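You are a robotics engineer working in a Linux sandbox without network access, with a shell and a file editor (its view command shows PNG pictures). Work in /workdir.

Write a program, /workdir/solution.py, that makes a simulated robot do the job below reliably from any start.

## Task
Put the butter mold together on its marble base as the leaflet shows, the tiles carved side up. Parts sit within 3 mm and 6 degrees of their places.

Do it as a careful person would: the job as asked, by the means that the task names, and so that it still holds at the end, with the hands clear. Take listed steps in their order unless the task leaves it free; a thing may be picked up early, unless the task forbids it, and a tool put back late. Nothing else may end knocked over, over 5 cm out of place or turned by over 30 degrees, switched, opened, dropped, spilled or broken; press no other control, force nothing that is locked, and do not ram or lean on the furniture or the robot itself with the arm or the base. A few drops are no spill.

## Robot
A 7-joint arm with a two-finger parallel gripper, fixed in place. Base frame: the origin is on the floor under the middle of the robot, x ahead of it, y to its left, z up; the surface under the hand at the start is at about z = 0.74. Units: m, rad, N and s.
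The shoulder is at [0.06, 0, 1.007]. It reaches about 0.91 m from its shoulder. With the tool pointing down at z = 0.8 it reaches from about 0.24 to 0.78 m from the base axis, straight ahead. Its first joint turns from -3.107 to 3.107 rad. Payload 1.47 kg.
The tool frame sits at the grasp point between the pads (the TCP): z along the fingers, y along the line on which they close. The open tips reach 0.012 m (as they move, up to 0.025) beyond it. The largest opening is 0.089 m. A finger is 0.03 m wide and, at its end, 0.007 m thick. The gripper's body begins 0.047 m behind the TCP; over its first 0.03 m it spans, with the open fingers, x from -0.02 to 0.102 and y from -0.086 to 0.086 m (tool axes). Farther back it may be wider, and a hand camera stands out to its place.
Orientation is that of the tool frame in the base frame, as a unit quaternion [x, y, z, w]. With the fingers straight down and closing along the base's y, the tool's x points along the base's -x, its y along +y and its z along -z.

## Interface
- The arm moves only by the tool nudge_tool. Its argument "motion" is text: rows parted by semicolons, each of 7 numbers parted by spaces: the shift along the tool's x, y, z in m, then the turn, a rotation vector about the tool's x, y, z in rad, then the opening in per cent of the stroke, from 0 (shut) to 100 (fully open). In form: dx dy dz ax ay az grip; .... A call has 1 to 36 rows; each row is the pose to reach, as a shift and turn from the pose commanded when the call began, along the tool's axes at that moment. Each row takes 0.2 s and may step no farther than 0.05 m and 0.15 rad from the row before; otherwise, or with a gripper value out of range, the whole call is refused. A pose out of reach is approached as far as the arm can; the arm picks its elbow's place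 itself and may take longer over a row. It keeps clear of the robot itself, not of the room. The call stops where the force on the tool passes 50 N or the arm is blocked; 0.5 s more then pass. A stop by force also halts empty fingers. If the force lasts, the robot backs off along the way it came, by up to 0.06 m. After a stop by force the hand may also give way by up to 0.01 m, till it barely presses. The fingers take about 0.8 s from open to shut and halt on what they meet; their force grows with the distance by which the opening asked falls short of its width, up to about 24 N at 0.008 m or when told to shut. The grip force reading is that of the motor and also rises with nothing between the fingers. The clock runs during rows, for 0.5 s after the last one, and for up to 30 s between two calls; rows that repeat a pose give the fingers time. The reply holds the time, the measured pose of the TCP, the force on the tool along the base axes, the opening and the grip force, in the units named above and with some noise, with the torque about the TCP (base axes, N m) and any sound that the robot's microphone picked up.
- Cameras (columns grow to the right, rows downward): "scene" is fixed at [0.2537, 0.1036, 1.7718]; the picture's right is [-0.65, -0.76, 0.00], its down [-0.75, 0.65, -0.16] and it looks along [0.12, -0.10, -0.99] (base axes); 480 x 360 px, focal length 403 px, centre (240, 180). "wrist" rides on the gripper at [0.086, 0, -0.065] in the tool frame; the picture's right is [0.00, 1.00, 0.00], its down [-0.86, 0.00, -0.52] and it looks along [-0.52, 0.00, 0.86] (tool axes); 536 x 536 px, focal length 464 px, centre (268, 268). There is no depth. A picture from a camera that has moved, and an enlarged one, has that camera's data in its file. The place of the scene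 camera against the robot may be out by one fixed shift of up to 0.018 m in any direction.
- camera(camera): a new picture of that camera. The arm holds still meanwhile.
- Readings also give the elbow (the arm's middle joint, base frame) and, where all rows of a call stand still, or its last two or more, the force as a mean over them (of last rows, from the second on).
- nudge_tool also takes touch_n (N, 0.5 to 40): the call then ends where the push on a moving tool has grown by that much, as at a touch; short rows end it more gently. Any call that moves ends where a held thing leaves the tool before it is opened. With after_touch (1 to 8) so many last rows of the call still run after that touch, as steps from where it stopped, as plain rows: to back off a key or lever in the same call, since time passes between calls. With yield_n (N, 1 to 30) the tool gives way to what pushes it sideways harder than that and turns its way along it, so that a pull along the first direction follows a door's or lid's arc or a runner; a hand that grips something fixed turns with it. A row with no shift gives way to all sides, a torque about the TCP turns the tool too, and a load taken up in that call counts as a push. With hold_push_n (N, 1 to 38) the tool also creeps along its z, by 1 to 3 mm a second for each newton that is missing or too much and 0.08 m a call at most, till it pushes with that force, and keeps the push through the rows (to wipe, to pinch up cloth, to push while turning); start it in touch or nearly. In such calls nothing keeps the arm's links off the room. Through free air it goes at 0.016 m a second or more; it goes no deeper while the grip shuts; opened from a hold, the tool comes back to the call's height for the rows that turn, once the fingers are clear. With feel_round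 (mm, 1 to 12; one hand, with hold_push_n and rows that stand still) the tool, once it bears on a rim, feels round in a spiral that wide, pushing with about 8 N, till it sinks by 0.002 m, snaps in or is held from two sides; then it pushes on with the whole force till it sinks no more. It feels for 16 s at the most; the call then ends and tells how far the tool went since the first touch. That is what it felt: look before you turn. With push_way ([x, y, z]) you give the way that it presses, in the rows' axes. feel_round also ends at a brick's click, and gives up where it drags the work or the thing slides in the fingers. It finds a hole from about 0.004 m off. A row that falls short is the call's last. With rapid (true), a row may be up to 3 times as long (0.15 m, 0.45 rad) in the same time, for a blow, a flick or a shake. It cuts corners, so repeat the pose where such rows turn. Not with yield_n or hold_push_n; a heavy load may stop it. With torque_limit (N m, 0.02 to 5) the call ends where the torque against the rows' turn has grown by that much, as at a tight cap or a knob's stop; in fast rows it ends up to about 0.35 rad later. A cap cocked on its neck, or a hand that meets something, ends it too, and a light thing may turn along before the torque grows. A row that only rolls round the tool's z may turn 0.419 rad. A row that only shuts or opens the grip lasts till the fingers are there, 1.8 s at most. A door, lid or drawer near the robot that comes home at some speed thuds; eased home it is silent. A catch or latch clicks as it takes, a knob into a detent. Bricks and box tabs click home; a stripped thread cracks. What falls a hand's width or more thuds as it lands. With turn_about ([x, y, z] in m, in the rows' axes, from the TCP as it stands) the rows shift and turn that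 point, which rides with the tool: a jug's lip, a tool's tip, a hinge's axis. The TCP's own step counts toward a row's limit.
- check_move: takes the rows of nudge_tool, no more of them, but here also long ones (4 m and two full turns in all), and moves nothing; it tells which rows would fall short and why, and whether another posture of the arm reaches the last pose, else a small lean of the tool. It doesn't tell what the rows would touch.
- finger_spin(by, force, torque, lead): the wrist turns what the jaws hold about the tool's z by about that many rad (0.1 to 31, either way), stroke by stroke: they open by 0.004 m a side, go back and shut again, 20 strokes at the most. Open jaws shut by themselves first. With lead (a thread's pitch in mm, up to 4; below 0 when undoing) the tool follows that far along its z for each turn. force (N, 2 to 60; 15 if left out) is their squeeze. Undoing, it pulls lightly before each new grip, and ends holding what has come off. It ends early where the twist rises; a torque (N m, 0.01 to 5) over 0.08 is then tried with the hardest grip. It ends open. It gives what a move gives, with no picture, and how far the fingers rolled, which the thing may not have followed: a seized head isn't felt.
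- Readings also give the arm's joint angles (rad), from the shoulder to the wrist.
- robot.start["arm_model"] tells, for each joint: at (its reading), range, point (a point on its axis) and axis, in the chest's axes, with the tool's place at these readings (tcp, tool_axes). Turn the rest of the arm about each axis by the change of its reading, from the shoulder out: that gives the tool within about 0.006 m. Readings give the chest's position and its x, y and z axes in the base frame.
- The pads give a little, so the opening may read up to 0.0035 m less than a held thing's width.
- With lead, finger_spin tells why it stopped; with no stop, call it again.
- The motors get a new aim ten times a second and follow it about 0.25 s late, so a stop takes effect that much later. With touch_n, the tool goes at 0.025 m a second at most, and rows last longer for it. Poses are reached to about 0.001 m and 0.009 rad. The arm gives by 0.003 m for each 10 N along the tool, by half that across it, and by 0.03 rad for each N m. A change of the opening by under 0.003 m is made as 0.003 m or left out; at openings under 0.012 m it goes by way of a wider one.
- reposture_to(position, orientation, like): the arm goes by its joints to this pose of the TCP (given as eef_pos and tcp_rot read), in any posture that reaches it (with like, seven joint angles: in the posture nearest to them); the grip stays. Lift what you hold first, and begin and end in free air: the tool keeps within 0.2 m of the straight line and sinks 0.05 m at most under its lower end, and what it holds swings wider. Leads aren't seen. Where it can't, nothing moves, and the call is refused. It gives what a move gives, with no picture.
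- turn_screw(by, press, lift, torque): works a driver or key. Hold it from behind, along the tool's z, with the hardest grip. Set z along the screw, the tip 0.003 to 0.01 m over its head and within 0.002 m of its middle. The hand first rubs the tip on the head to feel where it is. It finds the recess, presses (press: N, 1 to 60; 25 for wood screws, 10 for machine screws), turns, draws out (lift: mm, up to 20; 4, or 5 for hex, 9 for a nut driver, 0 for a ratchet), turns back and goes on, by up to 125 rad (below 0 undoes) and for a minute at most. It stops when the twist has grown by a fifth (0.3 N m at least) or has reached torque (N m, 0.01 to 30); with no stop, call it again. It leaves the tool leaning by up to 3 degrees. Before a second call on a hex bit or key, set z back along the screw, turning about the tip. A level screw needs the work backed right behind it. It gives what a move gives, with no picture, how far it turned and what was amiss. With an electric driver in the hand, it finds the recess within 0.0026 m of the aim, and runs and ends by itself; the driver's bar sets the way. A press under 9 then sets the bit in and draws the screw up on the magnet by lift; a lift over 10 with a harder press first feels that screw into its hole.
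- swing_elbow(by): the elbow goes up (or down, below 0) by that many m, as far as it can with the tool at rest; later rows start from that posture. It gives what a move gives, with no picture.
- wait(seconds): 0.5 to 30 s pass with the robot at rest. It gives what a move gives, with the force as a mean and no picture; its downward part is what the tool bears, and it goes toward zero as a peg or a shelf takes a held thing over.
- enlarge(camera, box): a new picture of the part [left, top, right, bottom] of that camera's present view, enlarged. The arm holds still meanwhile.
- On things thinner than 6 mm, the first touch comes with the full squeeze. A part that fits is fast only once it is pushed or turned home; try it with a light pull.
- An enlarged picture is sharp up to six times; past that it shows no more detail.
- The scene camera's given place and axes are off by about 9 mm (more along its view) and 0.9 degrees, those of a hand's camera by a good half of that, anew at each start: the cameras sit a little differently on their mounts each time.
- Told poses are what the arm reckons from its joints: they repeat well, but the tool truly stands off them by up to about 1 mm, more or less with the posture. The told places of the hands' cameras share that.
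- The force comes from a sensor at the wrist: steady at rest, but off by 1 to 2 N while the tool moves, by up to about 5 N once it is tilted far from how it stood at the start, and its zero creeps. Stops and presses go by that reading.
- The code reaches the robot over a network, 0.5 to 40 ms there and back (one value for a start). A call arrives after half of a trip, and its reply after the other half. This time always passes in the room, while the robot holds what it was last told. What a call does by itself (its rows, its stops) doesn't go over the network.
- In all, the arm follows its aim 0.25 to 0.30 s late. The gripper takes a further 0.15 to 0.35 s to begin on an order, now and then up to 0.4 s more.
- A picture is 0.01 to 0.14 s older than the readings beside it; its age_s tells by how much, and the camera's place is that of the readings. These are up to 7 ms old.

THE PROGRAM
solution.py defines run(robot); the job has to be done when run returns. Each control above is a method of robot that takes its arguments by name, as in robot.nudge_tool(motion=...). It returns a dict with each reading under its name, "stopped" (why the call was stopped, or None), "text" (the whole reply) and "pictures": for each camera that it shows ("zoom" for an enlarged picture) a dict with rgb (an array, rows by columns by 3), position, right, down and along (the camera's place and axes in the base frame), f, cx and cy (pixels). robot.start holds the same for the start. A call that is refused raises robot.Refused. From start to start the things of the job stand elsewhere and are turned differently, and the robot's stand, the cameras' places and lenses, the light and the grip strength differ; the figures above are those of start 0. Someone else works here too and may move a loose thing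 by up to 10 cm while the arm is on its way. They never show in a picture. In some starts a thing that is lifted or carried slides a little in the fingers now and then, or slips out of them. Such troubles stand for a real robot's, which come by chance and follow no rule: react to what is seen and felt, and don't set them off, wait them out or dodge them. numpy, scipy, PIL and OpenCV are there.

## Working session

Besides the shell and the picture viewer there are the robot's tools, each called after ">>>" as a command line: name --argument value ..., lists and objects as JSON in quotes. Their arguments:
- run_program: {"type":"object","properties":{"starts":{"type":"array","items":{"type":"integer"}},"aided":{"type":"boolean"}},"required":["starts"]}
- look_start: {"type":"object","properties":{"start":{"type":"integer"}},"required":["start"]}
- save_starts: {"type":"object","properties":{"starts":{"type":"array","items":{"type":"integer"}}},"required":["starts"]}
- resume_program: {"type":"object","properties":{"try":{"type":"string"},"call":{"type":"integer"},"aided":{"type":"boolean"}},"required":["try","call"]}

Start 0 reads:
time: 0.0
eef_pos: [0.4651, 0.2626, 1.0091]
tcp_rot: [-0.001, 1.0, 0.0, 0.0]
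force: [0.0, 0.0, 0.0]
torque: [0.0, 0.0, 0.0]
grip_width: 0.0889
finger_force: 0.0
joint angles: [0.496, 0.019, 0.082, 1.897, -0.002, 1.225, -2.566]
elbow: [0.1089, 0.0309, 1.2991]
chest position: [-0.0, 0.0001, 1.0072]
chest axes: [[1.0, 0.0004, 0.0], [-0.0004, 1.0, 0.0], [0.0, 0.0, 1.0]]
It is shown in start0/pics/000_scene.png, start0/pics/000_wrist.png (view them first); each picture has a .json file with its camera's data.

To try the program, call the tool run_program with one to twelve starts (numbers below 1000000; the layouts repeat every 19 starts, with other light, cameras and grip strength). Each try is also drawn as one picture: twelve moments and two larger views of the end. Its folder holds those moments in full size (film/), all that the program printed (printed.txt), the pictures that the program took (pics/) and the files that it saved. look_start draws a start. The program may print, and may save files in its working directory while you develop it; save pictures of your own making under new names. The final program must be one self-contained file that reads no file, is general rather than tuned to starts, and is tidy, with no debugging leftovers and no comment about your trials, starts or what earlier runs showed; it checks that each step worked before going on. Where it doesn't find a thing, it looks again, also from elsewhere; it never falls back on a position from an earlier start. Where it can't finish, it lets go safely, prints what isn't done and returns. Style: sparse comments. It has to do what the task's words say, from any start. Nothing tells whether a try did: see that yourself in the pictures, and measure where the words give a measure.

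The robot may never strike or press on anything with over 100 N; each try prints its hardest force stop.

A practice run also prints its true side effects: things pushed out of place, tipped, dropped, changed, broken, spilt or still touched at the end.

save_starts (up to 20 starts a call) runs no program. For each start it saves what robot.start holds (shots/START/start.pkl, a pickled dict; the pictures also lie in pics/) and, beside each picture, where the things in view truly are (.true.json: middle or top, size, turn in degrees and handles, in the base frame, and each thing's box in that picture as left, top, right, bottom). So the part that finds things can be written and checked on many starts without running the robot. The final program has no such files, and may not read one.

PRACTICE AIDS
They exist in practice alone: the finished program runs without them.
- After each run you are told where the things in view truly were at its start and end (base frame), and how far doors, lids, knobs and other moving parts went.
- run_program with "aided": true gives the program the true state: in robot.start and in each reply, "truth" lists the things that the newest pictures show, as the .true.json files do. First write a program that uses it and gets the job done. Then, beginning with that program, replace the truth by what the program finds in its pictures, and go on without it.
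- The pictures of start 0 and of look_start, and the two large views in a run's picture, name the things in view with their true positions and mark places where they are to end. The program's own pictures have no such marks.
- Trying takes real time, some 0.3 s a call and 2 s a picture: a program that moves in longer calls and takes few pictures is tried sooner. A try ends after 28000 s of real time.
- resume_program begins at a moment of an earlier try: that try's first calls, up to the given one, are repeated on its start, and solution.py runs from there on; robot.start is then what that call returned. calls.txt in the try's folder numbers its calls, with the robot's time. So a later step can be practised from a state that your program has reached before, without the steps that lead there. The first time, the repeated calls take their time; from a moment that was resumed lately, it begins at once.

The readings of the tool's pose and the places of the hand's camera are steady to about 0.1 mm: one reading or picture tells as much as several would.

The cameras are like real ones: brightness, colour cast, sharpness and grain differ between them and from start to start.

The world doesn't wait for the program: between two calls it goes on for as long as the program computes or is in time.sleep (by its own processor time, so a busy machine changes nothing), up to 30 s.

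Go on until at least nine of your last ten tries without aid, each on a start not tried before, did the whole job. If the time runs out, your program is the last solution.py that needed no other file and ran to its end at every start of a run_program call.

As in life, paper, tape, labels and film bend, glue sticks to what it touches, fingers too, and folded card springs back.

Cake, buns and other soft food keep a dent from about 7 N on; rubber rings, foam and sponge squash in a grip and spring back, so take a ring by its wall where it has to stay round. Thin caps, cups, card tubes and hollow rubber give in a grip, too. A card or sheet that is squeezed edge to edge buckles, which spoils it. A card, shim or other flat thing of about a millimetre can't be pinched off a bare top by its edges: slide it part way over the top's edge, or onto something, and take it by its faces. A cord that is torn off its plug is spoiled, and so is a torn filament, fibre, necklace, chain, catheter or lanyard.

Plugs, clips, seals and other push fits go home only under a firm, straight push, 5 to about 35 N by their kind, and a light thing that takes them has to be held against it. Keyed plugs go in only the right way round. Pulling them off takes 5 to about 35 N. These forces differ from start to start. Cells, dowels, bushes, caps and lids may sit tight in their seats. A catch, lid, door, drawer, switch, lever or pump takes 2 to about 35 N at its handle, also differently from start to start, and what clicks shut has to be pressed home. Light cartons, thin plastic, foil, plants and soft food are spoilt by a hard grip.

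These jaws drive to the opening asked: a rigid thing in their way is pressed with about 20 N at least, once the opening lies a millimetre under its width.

```bash
cd /workdir; ls -laR . | head -50; cat start0/pics/*.json; nproc; python3 -V
```

```text
.:
total 16
drwxr-xr-x  4 agent agent 4096 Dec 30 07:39 .
drwxr-xr-x 22 root  root  4096 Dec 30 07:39 ..
drwxr-xr-x  2 agent agent 4096 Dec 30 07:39 pics
drwxr-xr-x  3 agent agent 4096 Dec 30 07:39 start0

./pics:
total 8
drwxr-xr-x 2 agent agent 4096 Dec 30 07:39 .
drwxr-xr-x 4 agent agent 4096 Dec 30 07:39 ..

./start0:
total 12
drwxr-xr-x 3 agent agent 4096 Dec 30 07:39 .
drwxr-xr-x 4 agent agent 4096 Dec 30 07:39 ..
drwxr-xr-x 2 agent agent 4096 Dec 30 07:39 pics

./start0/pics:
total 676
drwxr-xr-x 2 agent agent   4096 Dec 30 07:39 .
drwxr-xr-x 3 agent agent   4096 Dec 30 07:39 ..
-rw-r--r-- 1 agent agent    199 Jan  1  1970 000_scene.json
-rw-r--r-- 1 agent agent 264830 Jan  1  1970 000_scene.png
-rw-r--r-- 1 agent agent    193 Jan  1  1970 000_wrist.json
-rw-r--r-- 1 agent agent 406425 Jan  1  1970 000_wrist.png
{"position": [0.2537, 0.1036, 1.7718], "right": [-0.6548, -0.7558, 0.0], "down": [-0.7463, 0.6466, -0.1579], "along": [0.1194, -0.1034, -0.9874], "f": 402.9, "cx": 240.0, "cy": 180.0, "age_s": 0.059}{"position": [0.3782, 0.2623, 1.0741], "right": [0.0003, 1.0, 0.0003], "down": [0.856, -0.0004, 0.5169], "along": [0.5169, 0.0002, -0.856], "f": 464.1, "cx": 268.0, "cy": 268.0, "age_s": 0.017}2
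Python 3.13.15
```

View /workdir/start0/pics/000_scene.png

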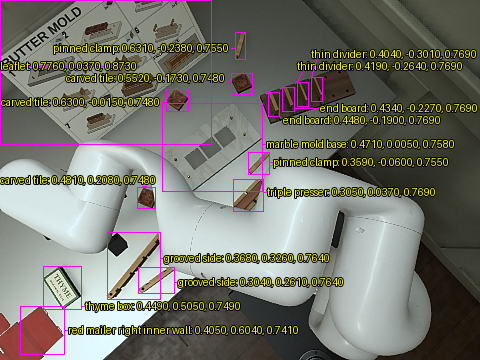

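View /workdir/start0/pics/000_wrist.png

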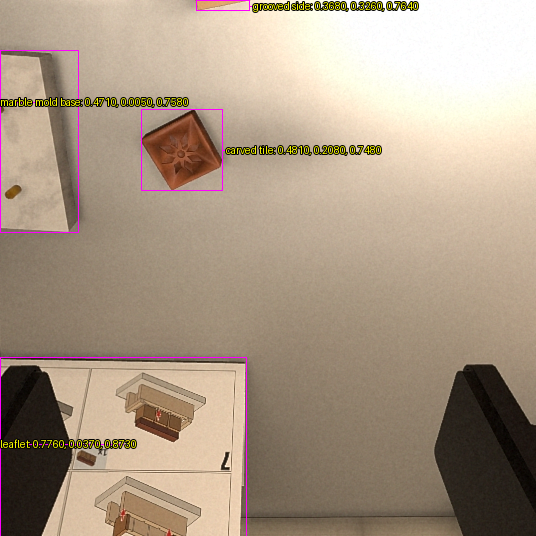

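>>> save_starts --starts '[0,1,2,3,4,5,6,7,8,9,10,11,12,13,14,15,16,17,18]'

```text
shots/0: start.pkl, pics/000_scene.true.json, pics/000_wrist.true.json
shots/1: start.pkl, pics/000_scene.true.json, pics/000_wrist.true.json
shots/2: start.pkl, pics/000_scene.true.json, pics/000_wrist.true.json
shots/3: start.pkl, pics/000_scene.true.json, pics/000_wrist.true.json
shots/4: start.pkl, pics/000_scene.true.json, pics/000_wrist.true.json
shots/5: start.pkl, pics/000_scene.true.json, pics/000_wrist.true.json
shots/6: start.pkl, pics/000_scene.true.json, pics/000_wrist.true.json
shots/7: start.pkl, pics/000_scene.true.json, pics/000_wrist.true.json
shots/8: start.pkl, pics/000_scene.true.json, pics/000_wrist.true.json
shots/9: start.pkl, pics/000_scene.true.json, pics/000_wrist.true.json
shots/10: start.pkl, pics/000_scene.true.json, pics/000_wrist.true.json
shots/11: start.pkl, pics/000_scene.true.json, pics/000_wrist.true.json
shots/12: start.pkl, pics/000_scene.true.json, pics/000_wrist.true.json
shots/13: start.pkl, pics/000_scene.true.json, pics/000_wrist.true.json
shots/14: start.pkl, pics/000_scene.true.json, pics/000_wrist.true.json
shots/15: start.pkl, pics/000_scene.true.json, pics/000_wrist.true.json
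shots/16: start.pkl, pics/000_scene.true.json, pics/000_wrist.true.json
shots/17: start.pkl, pics/000_scene.true.json, pics/000_wrist.true.json
shots/18: start.pkl, pics/000_scene.true.json, pics/000_wrist.true.json
```

>>> look_start --start 1

```text
time: 0.0
eef_pos: [0.2837, 0.2693, 1.0173]
tcp_rot: [-0.001, 1.0, 0.0, 0.0]
force: [0.0, 0.0, 0.0]
torque: [0.0, 0.0, 0.0]
grip_width: 0.0888
finger_force: 0.0
joint angles: [0.866, -0.435, 0.01, 2.314, 0.005, 1.262, -2.271]
elbow: [0.011, -0.0572, 1.2951]
chest position: [-0.0, 0.0, 1.007]
chest axes: [[1.0, 0.0, 0.0], [0.0, 1.0, 0.0], [0.0, 0.0, 1.0]]
pictures: runs/002_start1/pics/000_scene.png, runs/002_start1/pics/000_wrist.png
```

```bash
cd /workdir; ls -R shots/0 runs; cat shots/0/pics/000_scene.true.json; echo; cat shots/0/pics/000_wrist.true.json; python3 -c "
import pickle
d=pickle.load(open('shots/0/start.pkl','rb'))
for k,v in d.items():
    if k!='pictures': print(k,v)
print({k:{a:(b if a!='rgb' else b.shape) for a,b in v.items()} for k,v in d['pictures'].items()})
"
```

```text
runs:
002_start1

runs/002_start1:
pics

runs/002_start1/pics:
000_scene.json
000_scene.png
000_wrist.json
000_wrist.png

shots/0:
pics
start.pkl

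shots/0/pics:
000_scene.json
000_scene.png
000_scene.true.json
000_wrist.json
000_wrist.png
000_wrist.true.json
{"time_s": 0.0, "things": [{"name": "marble mold base", "centre": [0.471, 0.005, 0.758], "size": [0.24, 0.12, 0.036], "yaw": -94.0, "tilt": 0, "foot_top_z": [0.74, 0.776], "box": [162, 103, 262, 191]}, {"name": "carved tile", "centre": [0.552, -0.173, 0.748], "size": [0.041, 0.041, 0.016], "yaw": 75.0, "tilt": 0, "foot_top_z": [0.74, 0.756], "box": [231, 73, 252, 94]}, {"name": "carved tile", "centre": [0.481, 0.208, 0.748], "size": [0.041, 0.041, 0.016], "yaw": 116.0, "tilt": 0, "foot_top_z": [0.74, 0.756], "box": [137, 187, 155, 208]}, {"name": "carved tile", "centre": [0.63, -0.015, 0.748], "size": [0.041, 0.041, 0.016], "yaw": 13.0, "tilt": 0, "foot_top_z": [0.74, 0.756], "box": [166, 89, 188, 111]}, {"name": "grooved side", "centre": [0.368, 0.326, 0.764], "size": [0.198, 0.013, 0.048], "yaw": -80.0, "tilt": 0, "foot_top_z": [0.74, 0.788], "box": [107, 232, 160, 299]}, {"name": "grooved side", "centre": [0.304, 0.261, 0.764], "size": [0.198, 0.013, 0.048], "yaw": 84.0, "tilt": 0, "foot_top_z": [0.74, 0.788], "box": [138, 267, 174, 293]}, {"name": "end board", "centre": [0.448, -0.19, 0.769], "size": [0.009, 0.049, 0.048], "yaw": -112.0, "tilt": 0, "foot_top_z": [0.745, 0.793], "box": [268, 92, 279, 116]}, {"name": "end board", "centre": [0.434, -0.227, 0.769], "size": [0.009, 0.049, 0.048], "yaw": -112.0, "tilt": 0, "foot_top_z": [0.745, 0.793], "box": [282, 87, 294, 111]}, {"name": "thin divider", "centre": [0.419, -0.264, 0.769], "size": [0.005, 0.049, 0.048], "yaw": -112.0, "tilt": 0, "foot_top_z": [0.745, 0.793], "box": [297, 82, 308, 106]}, {"name": "thin divider", "centre": [0.404, -0.301, 0.769], "size": [0.005, 0.049, 0.048], "yaw": -112.0, "tilt":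 0, "foot_top_z": [0.745, 0.793], "box": [311, 77, 322, 101]}, {"name": "pinned clamp", "centre": [0.359, -0.06, 0.755], "size": [0.012, 0.068, 0.03], "yaw": -175.0, "tilt": 0, "foot_top_z": [0.74, 0.77], "box": [248, 152, 269, 174]}, {"name": "pinned clamp", "centre": [0.631, -0.238, 0.755], "size": [0.012, 0.068, 0.03], "yaw": -146.0, "tilt": 0, "foot_top_z": [0.74, 0.77], "box": [235, 32, 245, 59]}, {"name": "triple presser", "centre": [0.305, 0.037, 0.769], "size": [0.14, 0.041, 0.058], "yaw": 95.0, "tilt": 0, "foot_top_z": [0.74, 0.798], "box": [233, 179, 263, 211]}, {"name": "thyme box", "centre": [0.449, 0.505, 0.749], "size": [0.09, 0.048, 0.018], "yaw": 175.0, "tilt": 0, "foot_top_z": [0.74, 0.758], "box": [43, 266, 81, 309]}, {"name": "leaflet", "centre": [0.776, 0.037, 0.873], "size": [0.42, 0.193, 0.265], "yaw": -92.0, "tilt": 0, "foot_top_z": [0.74, 1.005], "box": [0, 0, 211, 144]}, {"name": "red mailer right inner wall", "centre": [0.405, 0.604, 0.741], "handles": [[0.405, 0.582, 0.741]], "moves": "turns", "axis": [-1.0, 0.0, 0.0], "pivot": [0.405, 0.634, 0.741], "now": 0.0, "shut_open": [90.0, 0.0], "box": [20, 306, 64, 354]}]}
{"time_s": 0.0, "things": [{"name": "marble mold base", "centre": [0.471, 0.005, 0.758], "size": [0.24, 0.12, 0.036], "yaw": -94.0, "tilt": 0, "foot_top_z": [0.74, 0.776], "box": [0, 50, 78, 232]}, {"name": "carved tile", "centre": [0.552, -0.173, 0.748], "size": [0.041, 0.041, 0.016], "yaw": 75.0, "tilt": 0, "foot_top_z": [0.74, 0.756]}, {"name": "carved tile", "centre": [0.481, 0.208, 0.748], "size": [0.041, 0.041, 0.016], "yaw": 116.0, "tilt": 0, "foot_top_z": [0.74, 0.756], "box": [141, 109, 222, 190]}, {"name": "carved tile", "centre": [0.63, -0.015, 0.748], "size": [0.041, 0.041, 0.016], "yaw": 13.0, "tilt": 0, "foot_top_z": [0.74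, 0.756]}, {"name": "grooved side", "centre": [0.368, 0.326, 0.764], "size": [0.198, 0.013, 0.048], "yaw": -80.0, "tilt": 0, "foot_top_z": [0.74, 0.788], "box": [196, 0, 249, 10]}, {"name": "grooved side", "centre": [0.304, 0.261, 0.764], "size": [0.198, 0.013, 0.048], "yaw": 84.0, "tilt": 0, "foot_top_z": [0.74, 0.788]}, {"name": "end board", "centre": [0.448, -0.19, 0.769], "size": [0.009, 0.049, 0.048], "yaw": -112.0, "tilt": 0, "foot_top_z": [0.745, 0.793]}, {"name": "end board", "centre": [0.434, -0.227, 0.769], "size": [0.009, 0.049, 0.048], "yaw": -112.0, "tilt": 0, "foot_top_z": [0.745, 0.793]}, {"name": "thin divider", "centre": [0.419, -0.264, 0.769], "size": [0.005, 0.049, 0.048], "yaw": -112.0, "tilt": 0, "foot_top_z": [0.745, 0.793]}, {"name": "thin divider", "centre": [0.404, -0.301, 0.769], "size": [0.005, 0.049, 0.048], "yaw": -112.0, "tilt": 0, "foot_top_z": [0.745, 0.793]}, {"name": "pinned clamp", "centre": [0.359, -0.06, 0.755], "size": [0.012, 0.068, 0.03], "yaw": -175.0, "tilt": 0, "foot_top_z": [0.74, 0.77]}, {"name": "pinned clamp", "centre": [0.631, -0.238, 0.755], "size": [0.012, 0.068, 0.03], "yaw": -146.0, "tilt": 0, "foot_top_z": [0.74, 0.77]}, {"name": "triple presser", "centre": [0.305, 0.037, 0.769], "size": [0.14, 0.041, 0.058], "yaw": 95.0, "tilt": 0, "foot_top_z": [0.74, 0.798]}, {"name": "thyme box", "centre": [0.449, 0.505, 0.749], "size": [0.09, 0.048, 0.018], "yaw": 175.0, "tilt": 0, "foot_top_z": [0.74, 0.758]}, {"name": "leaflet", "centre": [0.776, 0.037, 0.873], "size": [0.42, 0.193, 0.265], "yaw": -92.0, "tilt": 0, "foot_top_z": [0.74, 1.005], "box": [0, 357, 246, 536]}, {"name": "red mailer right inner wall", "centre": [0.405, 0.604, 0.741], "handles": [[0.405, 0.582, 0.741]], "moves": "turns", "axis": [-1.0, 0.0, 0.0], "pivot":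 [0.405, 0.634, 0.741], "now": 0.0, "shut_open": [90.0, 0.0]}]}stopped None
text time: 0.0
eef_pos: [0.4651, 0.2626, 1.0091]
tcp_rot: [-0.001, 1.0, 0.0, 0.0]
force: [0.0, 0.0, 0.0]
torque: [0.0, 0.0, 0.0]
grip_width: 0.0889
finger_force: 0.0
joint angles: [0.496, 0.019, 0.082, 1.897, -0.002, 1.225, -2.566]
elbow: [0.1089, 0.0309, 1.2991]
chest position: [-0.0, 0.0001, 1.0072]
chest axes: [[1.0, 0.0004, 0.0], [-0.0004, 1.0, 0.0], [0.0, 0.0, 1.0]]
time 0.0
eef_pos [0.4651, 0.2626, 1.0091]
tcp_rot [-0.001, 1.0, 0.0, 0.0]
force [0.0, 0.0, 0.0]
torque [0.0, 0.0, 0.0]
grip_width 0.0889
finger_force 0.0
joint angles [0.496, 0.019, 0.082, 1.897, -0.002, 1.225, -2.566]
elbow [0.1089, 0.0309, 1.2991]
chest position [-0.0, 0.0001, 1.0072]
chest axes [[1.0, 0.0004, 0.0], [-0.0004, 1.0, 0.0], [0.0, 0.0, 1.0]]
arm_model {'at': [0.49498, 0.01955, 0.08133, 1.8963, -0.00209, 1.22609, -2.56528], 'range': [[-3.05433, 3.05433], [-2.02458, 2.05949], [-3.05433, 3.05433], [-0.05236, 3.15905], [-3.05433, 3.05433], [-1.65806, 3.10669], [-3.05433, 3.05433]], 'point': [[0.06, 0.0, 0.0], [0.06, 0.0, 0.0], [0.0651, 0.0027, 0.2929], [0.1091, 0.0313, 0.2919], [0.4013, 0.2213, 0.249], [0.4013, 0.2213, 0.249], [0.465, 0.2627, 0.1519]], 'axis': [[0.0, 0.0, 1.0], [-0.4751, 0.88, 0.0], [0.0172, 0.0093, 0.9998], [-0.5449, 0.8385, 0.0016], [0.7888, 0.5132, -0.3383], [-0.5455, 0.8381, -0.0004], [-0.0001, -0.0006, -1.0]], 'slides': [False, False, False, False, False, False, False], 'tcp': [0.4649, 0.2626, 0.0022], 'tool_axes': [[-1.0, -0.0007, 0.0001], [-0.0007, 1.0, -0.0006], [-0.0001, -0.0006, -1.0]]}
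{'scene': {'position': array([0.2537, 0.1036, 1.7718]), 'right': array([-0.6548, -0.7558,  0.    ]), 'down': array([-0.7463,  0.6466, -0.1579]), 'along': array([ 0.1194, -0.1034, -0.9874]), 'f': 402.9, 'cx': 240.0, 'cy': 180.0, 'age_s': 0.059, 'rgb': (360, 480, 3)}, 'wrist': {'position': array([0.3782, 0.2623, 1.0741]), 'right': array([3.e-04, 1.e+00, 3.e-04]), 'down': array([ 8.560e-01, -4.000e-04,  5.169e-01]), 'along': array([ 5.169e-01,  2.000e-04, -8.560e-01]), 'f': 464.1, 'cx': 268.0, 'cy': 268.0, 'age_s': 0.017, 'rgb': (536, 536, 3)}}
```

View /workdir/runs/002_start1/pics/000_scene.png

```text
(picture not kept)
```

```bash
cd /workdir; mkdir -p v; cat > dev_montage.py <<'E'
import pickle, numpy as np, cv2, json
from PIL import Image
ims=[]
for s in range(19):
    d=pickle.load(open(f'shots/{s}/start.pkl','rb'))
    im=d['pictures']['scene']['rgb'].copy()
    cv2.putText(im,str(s),(5,25),0,0.9,(255,255,0),2)
    ims.append(im)
    p=d['pictures']['scene']; w=d['pictures']['wrist']
    print(s,d['eef_pos'],d['tcp_rot'],'scene',p['position'],p['along'],p['f'],p['rgb'].shape,'wrist f',w['f'],w['rgb'].shape)
ims.append(np.zeros_like(ims[0]))
for k in range(0,20,6):
    sub=ims[k:k+6]
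    while len(sub)<6: sub.append(np.zeros_like(ims[0]))
    Image.fromarray(np.vstack([np.hstack(sub[:3]),np.hstack(sub[3:])])).save(f'v/m{k}.png')
E
python3 dev_montage.py
python3 - <<'E'
import json,numpy as np
for s in range(19):
    t=json.load(open(f'/workdir/shots/{s}/pics/000_scene.true.json'))['things']
    b=[x for x in t if x['name']=='marble mold base'][0]
    c=np.array(b['centre']); a=np.radians(b['yaw'])
    R=np.array([[np.cos(a),np.sin(a)],[-np.sin(a),np.cos(a)]])
    print('==',s,b['centre'],b['yaw'],b['size'])
    for x in t:
        if x is b: continue
        p=np.array(x['centre'])
        print('   ',x['name'][:14].ljust(14),x['centre'],'r=%.2f'%np.hypot(*p[:2]),x.get('size'),x.get('yaw'),x.get('tilt')) if s<3 else None
E
```

```text
0 [0.4651, 0.2626, 1.0091] [-0.001, 1.0, 0.0, 0.0] scene [0.2537 0.1036 1.7718] [ 0.1194 -0.1034 -0.9874] 402.9 (360, 480, 3) wrist f 464.1 (536, 536, 3)
1 [0.2837, 0.2693, 1.0173] [-0.001, 1.0, 0.0, 0.0] scene [0.2101 0.255  1.7904] [ 0.1445  0.1796 -0.9731] 454.6 (360, 480, 3) wrist f 464.1 (536, 536, 3)
2 [0.358, 0.3313, 1.0399] [0.0, 1.0, -0.001, -0.001] scene [0.1898 0.0661 2.1019] [ 0.142   0.2776 -0.9502] 494.5 (360, 480, 3) wrist f 464.1 (536, 536, 3)
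3 [0.0906, 0.4827, 1.0634] [0.0, 1.0, -0.001, 0.0] scene [0.3462 0.1368 1.7629] [ 0.0669  0.1454 -0.9871] 430.0 (360, 480, 3) wrist f 464.1 (536, 536, 3)
4 [0.2772, -0.4053, 1.0266] [0.0, 1.0, 0.0, 0.0] scene [ 0.2098 -0.1865  1.7793] [ 0.2275  0.1239 -0.9659] 453.6 (360, 480, 3) wrist f 464.1 (536, 536, 3)
5 [0.3044, 0.329, 0.9872] [0.001, 1.0, 0.0, -0.001] scene [ 0.2214 -0.0213  1.696 ] [ 0.2754  0.086  -0.9575] 477.1 (360, 480, 3) wrist f 464.1 (536, 536, 3)
6 [0.2124, -0.3934, 1.074] [0.0, 1.0, 0.0, 0.0] scene [0.2094 0.1621 1.7439] [ 0.218  -0.2481 -0.9439] 343.8 (360, 480, 3) wrist f 464.1 (536, 536, 3)
7 [0.4363, -0.3079, 1.0369] [-0.001, 1.0, 0.0, 0.0] scene [0.1545 0.2047 1.7292] [ 0.3482 -0.1311 -0.9282] 471.2 (360, 480, 3) wrist f 464.1 (536, 536, 3)
8 [0.448, -0.1171, 1.0354] [0.0, 1.0, 0.0, 0.0] scene [0.2112 0.2417 1.7087] [ 0.1785 -0.2658 -0.9474] 412.0 (360, 480, 3) wrist f 464.1 (536, 536, 3)
9 [0.4581, 0.0638, 1.0039] [0.0, 1.0, 0.0, -0.001] scene [-0.0317  0.407   1.6233] [ 0.4293 -0.4015 -0.809 ] 420.5 (360, 480, 3) wrist f 464.1 (536, 536, 3)
10 [0.323, -0.4089, 1.0817] [-0.001, 1.0, 0.0, 0.0] scene [0.2115 0.0096 1.7372] [ 0.2237 -0.1187 -0.9674] 428.3 (360, 480, 3) wrist f 464.1 (536, 536, 3)
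11 [0.4175, 0.1993, 1.0452] [-0.001, 1.0, 0.0, 0.0] scene [0.1925 0.3252 1.7396] [ 0.2572 -0.0441 -0.9653] 375.4 (360, 480, 3) wrist f 464.1 (536, 536, 3)
12 [0.3346, 0.3855, 1.0187] [-0.001, 1.0, 0.001, 0.0] scene [-0.5777  0.525   1.6271] [ 0.7603 -0.06   -0.6468] 494.5 (360, 480, 3) wrist f 464.1 (536, 536, 3)
13 [0.3116, -0.3956, 1.0115] [-0.001, 1.0, -0.001, 0.0] scene [ 0.2777 -0.0679  1.7543] [ 0.1496  0.0584 -0.987 ] 420.2 (360, 480, 3) wrist f 464.1 (536, 536, 3)
14 [0.2559, -0.2889, 1.0144] [0.0, 1.0, 0.0, 0.001] scene [0.2507 0.0575 1.7635] [ 0.2207 -0.1114 -0.969 ] 469.0 (360, 480, 3) wrist f 464.1 (536, 536, 3)
15 [0.3843, 0.3616, 0.9849] [0.0, 1.0, 0.0, 0.0] scene [-0.4172  0.4651  1.3366] [ 0.8199 -0.0051 -0.5725] 422.4 (360, 480, 3) wrist f 464.1 (536, 536, 3)
16 [0.3759, 0.3792, 1.0854] [0.0, 1.0, 0.0, 0.0] scene [-0.085   0.42    2.0432] [ 0.366   0.0059 -0.9306] 494.5 (360, 480, 3) wrist f 464.1 (536, 536, 3)
17 [0.0383, 0.5109, 1.0377] [0.0, 1.0, 0.0, 0.0] scene [0.3676 0.1654 1.7183] [-0.0346  0.2549 -0.9664] 353.5 (360, 480, 3) wrist f 464.1 (536, 536, 3)
18 [0.4606, 0.0423, 1.007] [0.001, 1.0, 0.001, 0.0] scene [0.0327 0.3406 1.7401] [ 0.3473  0.1312 -0.9285] 440.9 (360, 480, 3) wrist f 464.1 (536, 536, 3)
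== 0 [0.471, 0.005, 0.758] -94.0 [0.24, 0.12, 0.036]
    carved tile    [0.552, -0.173, 0.748] r=0.58 [0.041, 0.041, 0.016] 75.0 0
    carved tile    [0.481, 0.208, 0.748] r=0.52 [0.041, 0.041, 0.016] 116.0 0
    carved tile    [0.63, -0.015, 0.748] r=0.63 [0.041, 0.041, 0.016] 13.0 0
    grooved side   [0.368, 0.326, 0.764] r=0.49 [0.198, 0.013, 0.048] -80.0 0
    grooved side   [0.304, 0.261, 0.764] r=0.40 [0.198, 0.013, 0.048] 84.0 0
    end board      [0.448, -0.19, 0.769] r=0.49 [0.009, 0.049, 0.048] -112.0 0
    end board      [0.434, -0.227, 0.769] r=0.49 [0.009, 0.049, 0.048] -112.0 0
    thin divider   [0.419, -0.264, 0.769] r=0.50 [0.005, 0.049, 0.048] -112.0 0
    thin divider   [0.404, -0.301, 0.769] r=0.50 [0.005, 0.049, 0.048] -112.0 0
    pinned clamp   [0.359, -0.06, 0.755] r=0.36 [0.012, 0.068, 0.03] -175.0 0
    pinned clamp   [0.631, -0.238, 0.755] r=0.67 [0.012, 0.068, 0.03] -146.0 0
    triple presser [0.305, 0.037, 0.769] r=0.31 [0.14, 0.041, 0.058] 95.0 0
    thyme box      [0.449, 0.505, 0.749] r=0.68 [0.09, 0.048, 0.018] 175.0 0
    leaflet        [0.776, 0.037, 0.873] r=0.78 [0.42, 0.193, 0.265] -92.0 0
    red mailer rig [0.405, 0.604, 0.741] r=0.73 None None None
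== 1 [0.327, 0.444, 0.758] -55.0 [0.24, 0.12, 0.036]
    carved tile    [0.186, 0.396, 0.748] r=0.44 [0.041, 0.041, 0.016] -129.0 0
    carved tile    [0.169, 0.634, 0.748] r=0.66 [0.041, 0.041, 0.016] 51.0 0
    carved tile    [0.261, 0.681, 0.748] r=0.73 [0.041, 0.041, 0.016] 175.0 0
    grooved side   [0.446, 0.536, 0.764] r=0.70 [0.198, 0.013, 0.048] -54.0 0
    grooved side   [0.046, 0.674, 0.764] r=0.68 [0.198, 0.013, 0.048] 63.0 0
    end board      [0.49, 0.346, 0.769] r=0.60 [0.009, 0.049, 0.048] -41.0 0
    end board      [0.52, 0.32, 0.769] r=0.61 [0.009, 0.049, 0.048] -41.0 0
    thin divider   [0.551, 0.293, 0.769] r=0.62 [0.005, 0.049, 0.048] -41.0 0
    thin divider   [0.581, 0.267, 0.769] r=0.64 [0.005, 0.049, 0.048] -41.0 0
    pinned clamp   [0.69, 0.339, 0.755] r=0.77 [0.012, 0.068, 0.03] 40.0 0
    pinned clamp   [0.265, 0.313, 0.755] r=0.41 [0.012, 0.068, 0.03] -170.0 0
    triple presser [0.553, 0.087, 0.769] r=0.56 [0.14, 0.041, 0.058] -101.0 0
    slotted holder [0.566, 0.28, 0.748] r=0.63 [0.24, 0.08, 0.016] -41.0 0
== 2 [0.354, 0.524, 0.758] -139.0 [0.24, 0.12, 0.036]
    carved tile    [0.56, 0.407, 0.748] r=0.69 [0.041, 0.041, 0.016] -129.0 0
    carved tile    [0.128, 0.467, 0.748] r=0.48 [0.041, 0.041, 0.016] -35.0 0
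    carved tile    [0.202, 0.56, 0.748] r=0.60 [0.041, 0.041, 0.016] 161.0 0
    grooved side   [0.249, 0.342, 0.764] r=0.42 [0.198, 0.013, 0.048] 117.0 0
    grooved side   [0.159, 0.732, 0.764] r=0.75 [0.198, 0.013, 0.048] -87.0 0
    end board      [0.493, 0.32, 0.769] r=0.59 [0.009, 0.049, 0.048] -38.0 0
    end board      [0.525, 0.296, 0.769] r=0.60 [0.009, 0.049, 0.048] -38.0 0
    thin divider   [0.556, 0.271, 0.769] r=0.62 [0.005, 0.049, 0.048] -38.0 0
    thin divider   [0.588, 0.247, 0.769] r=0.64 [0.005, 0.049, 0.048] -38.0 0
    pinned clamp   [0.709, 0.301, 0.755] r=0.77 [0.012, 0.068, 0.03] 74.0 0
    pinned clamp   [0.638, 0.132, 0.755] r=0.65 [0.012, 0.068, 0.03] 69.0 0
    triple presser [0.518, 0.116, 0.769] r=0.53 [0.14, 0.041, 0.058] -18.0 0
    slotted holder [0.572, 0.259, 0.748] r=0.63 [0.24, 0.08, 0.016] -38.0 0
== 3 [0.368, 0.403, 0.758] -41.0 [0.24, 0.12, 0.036]
== 4 [0.373, -0.017, 0.758] -85.0 [0.24, 0.12, 0.036]
== 5 [0.501, 0.106, 0.758] -19.0 [0.24, 0.12, 0.036]
== 6 [0.432, -0.059, 0.758] -64.0 [0.24, 0.12, 0.036]
== 7 [0.488, 0.079, 0.758] 149.0 [0.24, 0.12, 0.036]
== 8 [0.47, -0.01, 0.758] -90.0 [0.24, 0.12, 0.036]
== 9 [0.478, 0.03, 0.758] -80.0 [0.24, 0.12, 0.036]
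== 10 [0.425, -0.045, 0.758] -93.0 [0.24, 0.12, 0.036]
== 11 [0.438, 0.38, 0.758] -42.0 [0.24, 0.12, 0.036]
== 12 [0.407, 0.451, 0.758] -117.0 [0.24, 0.12, 0.036]
== 13 [0.497, 0.027, 0.758] -95.0 [0.24, 0.12, 0.036]
== 14 [0.465, -0.052, 0.758] -80.0 [0.24, 0.12, 0.036]
== 15 [0.322, 0.4, 0.758] -49.0 [0.24, 0.12, 0.036]
== 16 [0.412, 0.45, 0.758] -127.0 [0.24, 0.12, 0.036]
== 17 [0.333, 0.489, 0.758] -48.0 [0.24, 0.12, 0.036]
== 18 [0.311, 0.38, 0.758] -46.0 [0.24, 0.12, 0.036]
```

View /workdir/v/m0.png

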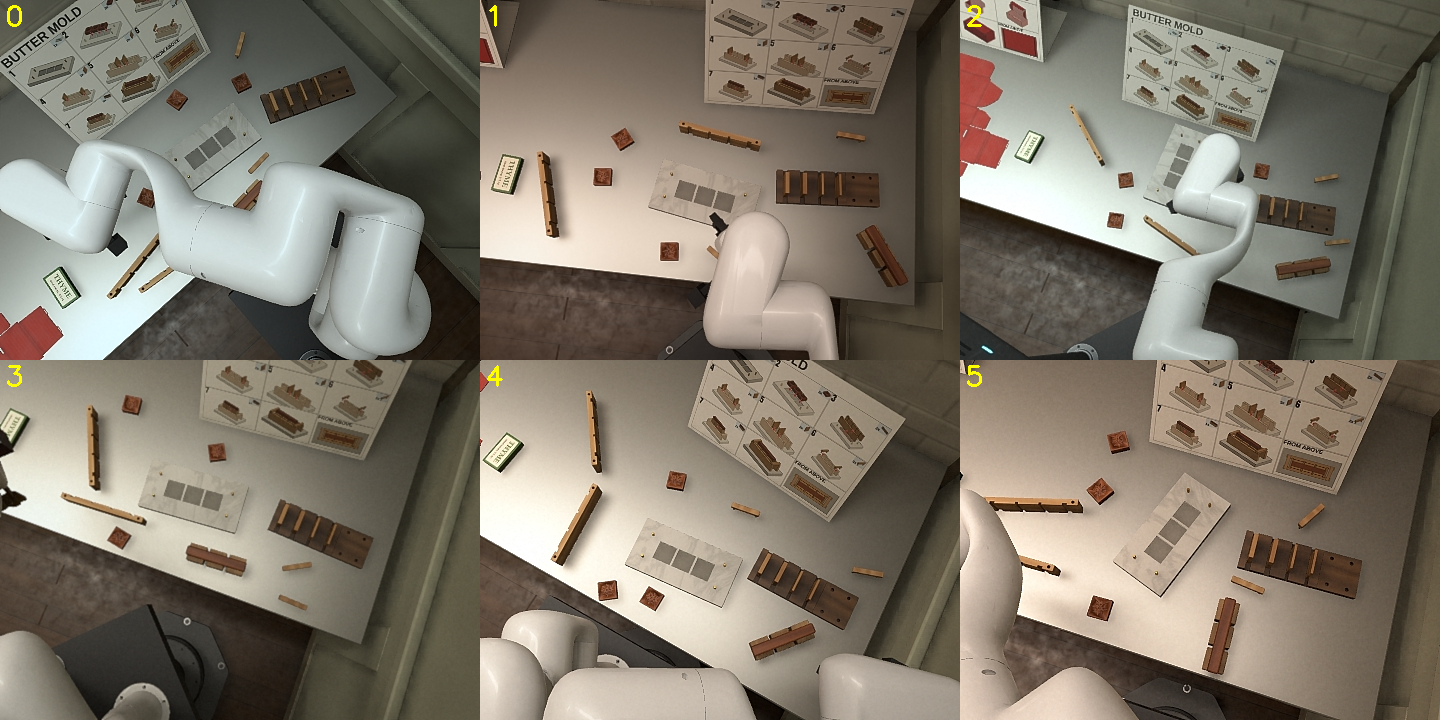

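View /workdir/v/m6.png

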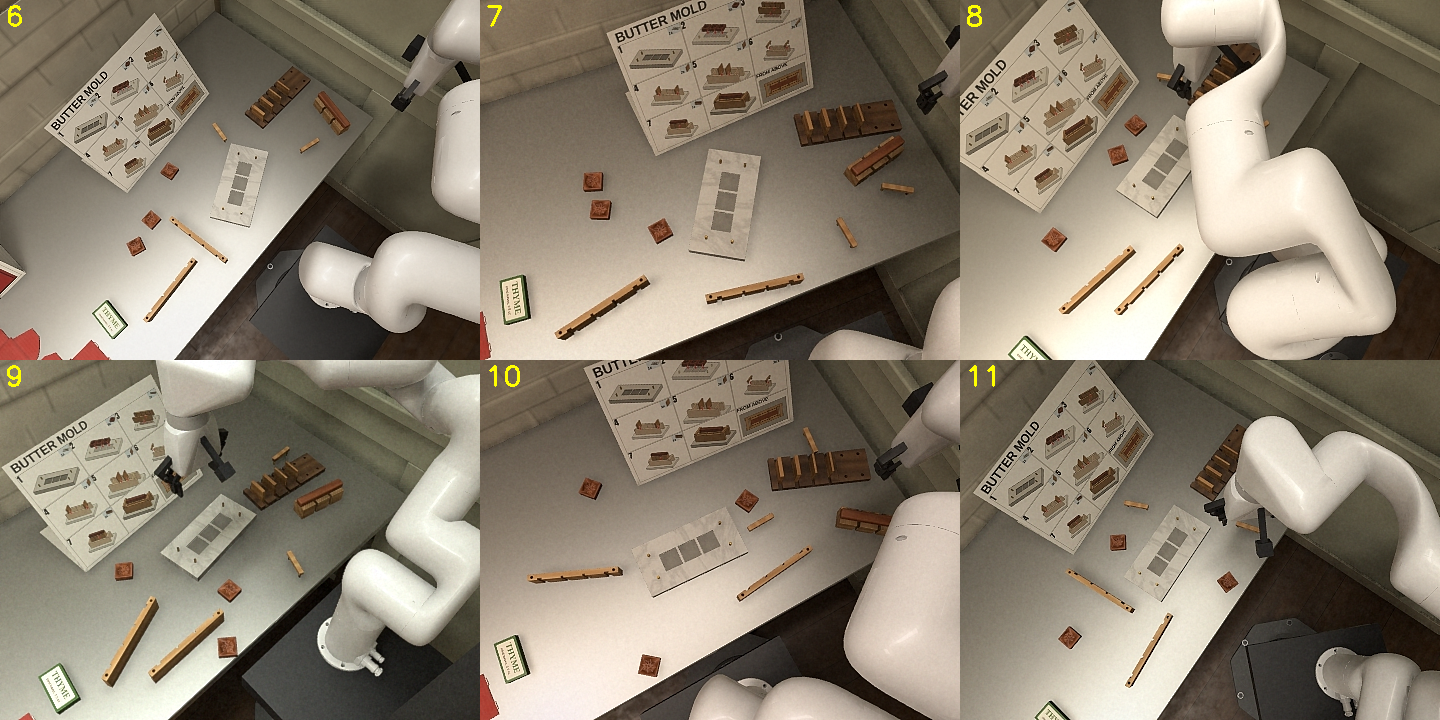

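View /workdir/v/m12.png

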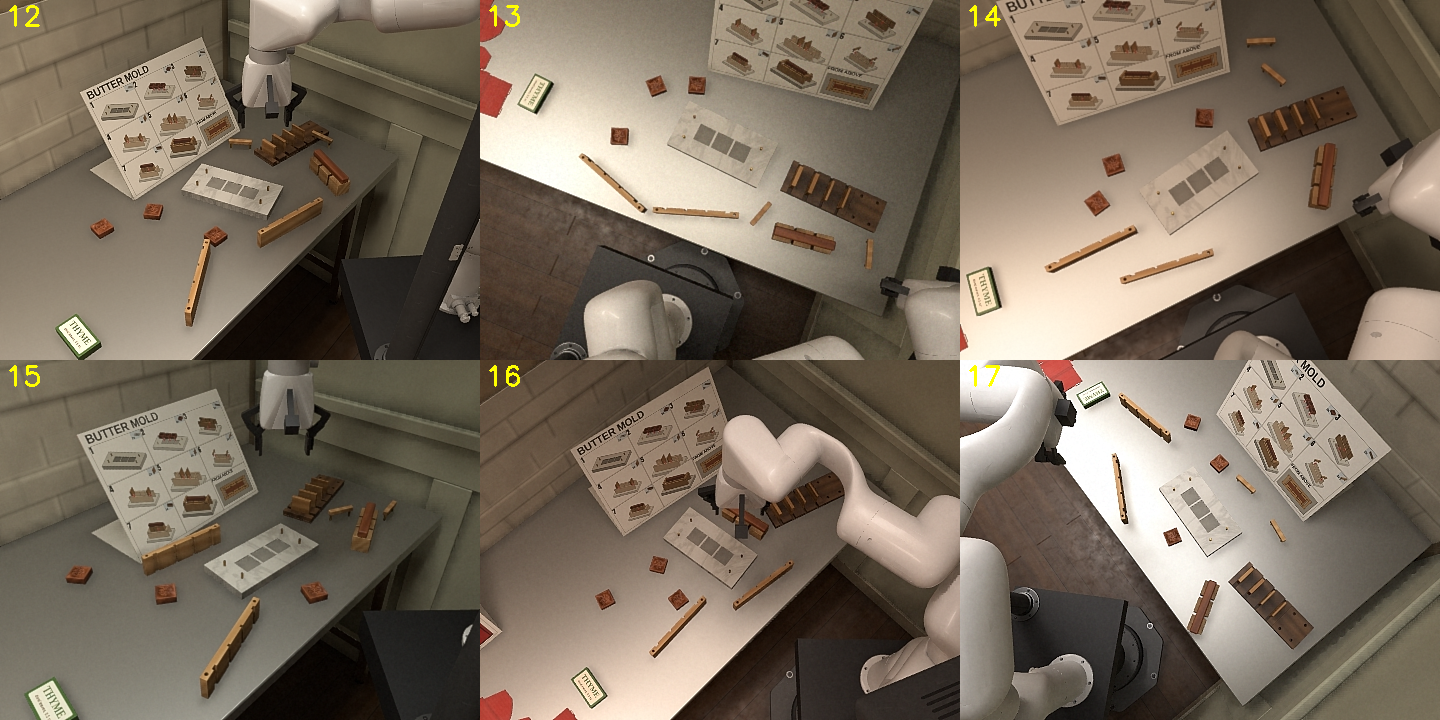

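```bash
cd /workdir; cat > solution.py <<'E'
import numpy as np
from PIL import Image
def run(robot):
    for i,b in enumerate([[110,0,340,172],[120,0,200,60],[180,0,260,60],[250,20,330,80],[120,35,200,95],[175,45,255,105],[235,55,315,115],[115,62,195,122],[165,75,245,135],[225,88,305,148]]):
        r=robot.enlarge(camera='scene',box=[b[0]+40,b[1],b[2]+40,b[3]])
        z=r['pictures']['zoom']
        print({k:(v if k!='rgb' else v.shape) for k,v in z.items()}, r['time'])
    print(r['text'])
E
```

```text
(no output)
```

>>> run_program --starts '[2]'

```text
start 2: the program crashed; ended at 0 s after 1 calls; force stops 0; side effects: none; picture: runs/003_start2/film.png
truly, at the start (base frame, m): marble mold base middle [0.354, 0.524, 0.758], turned -139.0 degrees; carved tile middle [0.56, 0.407, 0.748], turned -129.0 degrees; carved tile middle [0.128, 0.467, 0.748], turned -35.0 degrees; carved tile middle [0.202, 0.56, 0.748], turned 161.0 degrees; grooved side middle [0.249, 0.342, 0.764], turned 117.0 degrees; grooved side middle [0.159, 0.732, 0.764], turned -87.0 degrees; end board middle [0.493, 0.32, 0.769], turned -38.0 degrees; end board middle [0.525, 0.296, 0.769], turned -38.0 degrees; thin divider middle [0.556, 0.271, 0.769], turned -38.0 degrees; thin divider middle [0.588, 0.247, 0.769], turned -38.0 degrees; pinned clamp middle [0.709, 0.301, 0.755], turned 74.0 degrees; pinned clamp middle [0.638, 0.132, 0.755], turned 69.0 degrees; triple presser middle [0.518, 0.116, 0.769], turned -18.0 degrees; slotted holder middle [0.572, 0.259, 0.748], turned -38.0 degrees
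truly, at the end (base frame, m): marble mold base middle [0.354, 0.524, 0.758], turned -139.0 degrees; carved tile middle [0.56, 0.407, 0.748], turned -129.0 degrees; carved tile middle [0.128, 0.467, 0.748], turned -35.0 degrees; carved tile middle [0.202, 0.56, 0.748], turned 161.0 degrees; grooved side middle [0.249, 0.342, 0.764], turned 117.0 degrees; grooved side middle [0.159, 0.732, 0.764], turned -87.0 degrees; end board middle [0.493, 0.32, 0.769], turned -38.0 degrees; end board middle [0.525, 0.296, 0.769], turned -38.0 degrees; thin divider middle [0.556, 0.271, 0.769], turned -38.0 degrees; thin divider middle [0.588, 0.247, 0.769], turned -38.0 degrees; pinned clamp middle [0.709, 0.301, 0.755], turned 74.0 degrees; pinned clamp middle [0.638, 0.132, 0.755], turned 69.0 degrees; triple presser middle [0.518, 0.116, 0.769], turned -18.0 degrees; slotted holder middle [0.572, 0.259, 0.748], turned -38.0 degrees
Traceback (most recent call last):
  File "solution.py", line 7, in run
    print({k:(v if k!='rgb' else v.shape) for k,v in z.items()}, r['time'])
                                                                 ~^^^^^^^^
KeyError: 'time'
```

>>> run_program --starts '[2]'

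```text
start 2: the program ran to its end; ended at 0 s after 10 calls; force stops 0; side effects: none; picture: runs/004_start2/film.png
truly, at the start (base frame, m): marble mold base middle [0.354, 0.524, 0.758], turned -139.0 degrees; carved tile middle [0.56, 0.407, 0.748], turned -129.0 degrees; carved tile middle [0.128, 0.467, 0.748], turned -35.0 degrees; carved tile middle [0.202, 0.56, 0.748], turned 161.0 degrees; grooved side middle [0.249, 0.342, 0.764], turned 117.0 degrees; grooved side middle [0.159, 0.732, 0.764], turned -87.0 degrees; end board middle [0.493, 0.32, 0.769], turned -38.0 degrees; end board middle [0.525, 0.296, 0.769], turned -38.0 degrees; thin divider middle [0.556, 0.271, 0.769], turned -38.0 degrees; thin divider middle [0.588, 0.247, 0.769], turned -38.0 degrees; pinned clamp middle [0.709, 0.301, 0.755], turned 74.0 degrees; pinned clamp middle [0.638, 0.132, 0.755], turned 69.0 degrees; triple presser middle [0.518, 0.116, 0.769], turned -18.0 degrees; slotted holder middle [0.572, 0.259, 0.748], turned -38.0 degrees
truly, at the end (base frame, m): marble mold base middle [0.354, 0.524, 0.758], turned -139.0 degrees; carved tile middle [0.56, 0.407, 0.748], turned -129.0 degrees; carved tile middle [0.128, 0.467, 0.748], turned -35.0 degrees; carved tile middle [0.202, 0.56, 0.748], turned 161.0 degrees; grooved side middle [0.249, 0.342, 0.764], turned 117.0 degrees; grooved side middle [0.159, 0.732, 0.764], turned -87.0 degrees; end board middle [0.493, 0.32, 0.769], turned -38.0 degrees; end board middle [0.525, 0.296, 0.769], turned -38.0 degrees; thin divider middle [0.556, 0.271, 0.769], turned -38.0 degrees; thin divider middle [0.588, 0.247, 0.769], turned -38.0 degrees; pinned clamp middle [0.709, 0.301, 0.755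], turned 74.0 degrees; pinned clamp middle [0.638, 0.132, 0.755], turned 69.0 degrees; triple presser middle [0.518, 0.116, 0.769], turned -18.0 degrees; slotted holder middle [0.572, 0.259, 0.748], turned -38.0 degrees
480, 3)} ['stopped', 'text', '6.00 times; it has an f, cx and cy of its own', 'pictures']
{'position': array([0.1898, 0.0661, 2.1019]), 'right': array([ 0.8903, -0.4554,  0.    ]), 'down': array([-0.4327, -0.8459, -0.3118]), 'along': array([ 0.142 ,  0.2776, -0.9502]), 'f': 2967.3, 'cx': -120.0, 'cy': 900.0, 'age_s': 0.099, 'rgb': (360, 480, 3)} ['stopped', 'text', '6.00 times; it has an f, cx and cy of its own', 'pictures']
{'position': array([0.1898, 0.0661, 2.1019]), 'right': array([ 0.8903, -0.4554,  0.    ]), 'down': array([-0.4327, -0.8459, -0.3118]), 'along': array([ 0.142 ,  0.2776, -0.9502]), 'f': 2967.3, 'cx': 480.0, 'cy': 870.0, 'age_s': 0.053, 'rgb': (360, 480, 3)} ['stopped', 'text', '6.00 times; it has an f, cx and cy of its own', 'pictures']
{'position': array([0.1898, 0.0661, 2.1019]), 'right': array([ 0.8903, -0.4554,  0.    ]), 'down': array([-0.4327, -0.8459, -0.3118]), 'along': array([ 0.142 ,  0.2776, -0.9502]), 'f': 2967.3, 'cx': 150.0, 'cy': 810.0, 'age_s': 0.093, 'rgb': (360, 480, 3)} ['stopped', 'text', '6.00 times; it has an f, cx and cy of its own', 'pictures']
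{'position': array([0.1898, 0.0661, 2.1019]), 'right': array([ 0.8903, -0.4554,  0.    ]), 'down': array([-0.4327, -0.8459, -0.3118]), 'along': array([ 0.142 ,  0.2776, -0.9502]), 'f': 2967.3, 'cx': -90.0, 'cy': 750.0, 'age_s': 0.056, 'rgb': (360, 480, 3)} ['stopped', 'text', '6.00 times; it has an f, cx and cy of its own', 'pictures']
{'position': array([0.1898, 0.0661, 2.1019]), 'right': array([ 0.8903, -0.4554,  0.    ]), 'down': array([-0.4327, -0.8459, -0.3118]), 'along': array([ 0.142 ,  0.2776, -0.9502]), 'f': 2967.3, 'cx': 510.0, 'cy': 708.0, 'age_s': 0.086, 'rgb': (360, 480, 3)} ['stopped', 'text', '6.00 times; it has an f, cx and cy of its own', 'pictures']
{'position': array([0.1898, 0.0661, 2.1019]), 'right': array([ 0.8903, -0.4554,  0.    ]), 'down': array([-0.4327, -0.8459, -0.3118]), 'along': array([ 0.142 ,  0.2776, -0.9502]), 'f': 2967.3, 'cx': 210.0, 'cy': 630.0, 'age_s': 0.106, 'rgb': (360, 480, 3)} ['stopped', 'text', '6.00 times; it has an f, cx and cy of its own', 'pictures']
{'position': array([0.1898, 0.0661, 2.1019]), 'right': array([ 0.8903, -0.4554,  0.    ]), 'down': array([-0.4327, -0.8459, -0.3118]), 'along': array([ 0.142 ,  0.2776, -0.9502]), 'f': 2967.3, 'cx': 0.0, 'cy': 552.0, 'age_s': 0.07, 'rgb': (360, 480, 3)} ['stopped', 'text', '6.00 times; it has an f, cx and cy of its own', 'pictures']
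6.00 times; it has an f, cx and cy of its own
```

```bash
cd /workdir; ls runs/004_start2 runs/004_start2/pics; python3 - <<'E'
from PIL import Image
import numpy as np,glob
f=sorted(glob.glob('/workdir/runs/004_start2/pics/*zoom*.png'))
print(f)
im=[np.array(Image.open(x).convert('RGB')) for x in f][1:]
Image.fromarray(np.vstack([np.hstack(im[i:i+3]) for i in (0,3,6)])).save('/workdir/v/a.png')
E
```

```text
runs/004_start2:
calls.txt
film
film.png
pics
printed.txt
solution.py

runs/004_start2/pics:
000_scene.json
000_scene.png
000_wrist.json
000_wrist.png
001_zoom.json
001_zoom.png
002_zoom.json
002_zoom.png
003_zoom.json
003_zoom.png
004_zoom.json
004_zoom.png
005_zoom.json
005_zoom.png
006_zoom.json
006_zoom.png
007_zoom.json
007_zoom.png
008_zoom.json
008_zoom.png
009_zoom.json
009_zoom.png
010_zoom.json
010_zoom.png
['/workdir/runs/004_start2/pics/001_zoom.png', '/workdir/runs/004_start2/pics/002_zoom.png', '/workdir/runs/004_start2/pics/003_zoom.png', '/workdir/runs/004_start2/pics/004_zoom.png', '/workdir/runs/004_start2/pics/005_zoom.png', '/workdir/runs/004_start2/pics/006_zoom.png', '/workdir/runs/004_start2/pics/007_zoom.png', '/workdir/runs/004_start2/pics/008_zoom.png', '/workdir/runs/004_start2/pics/009_zoom.png', '/workdir/runs/004_start2/pics/010_zoom.png']
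```

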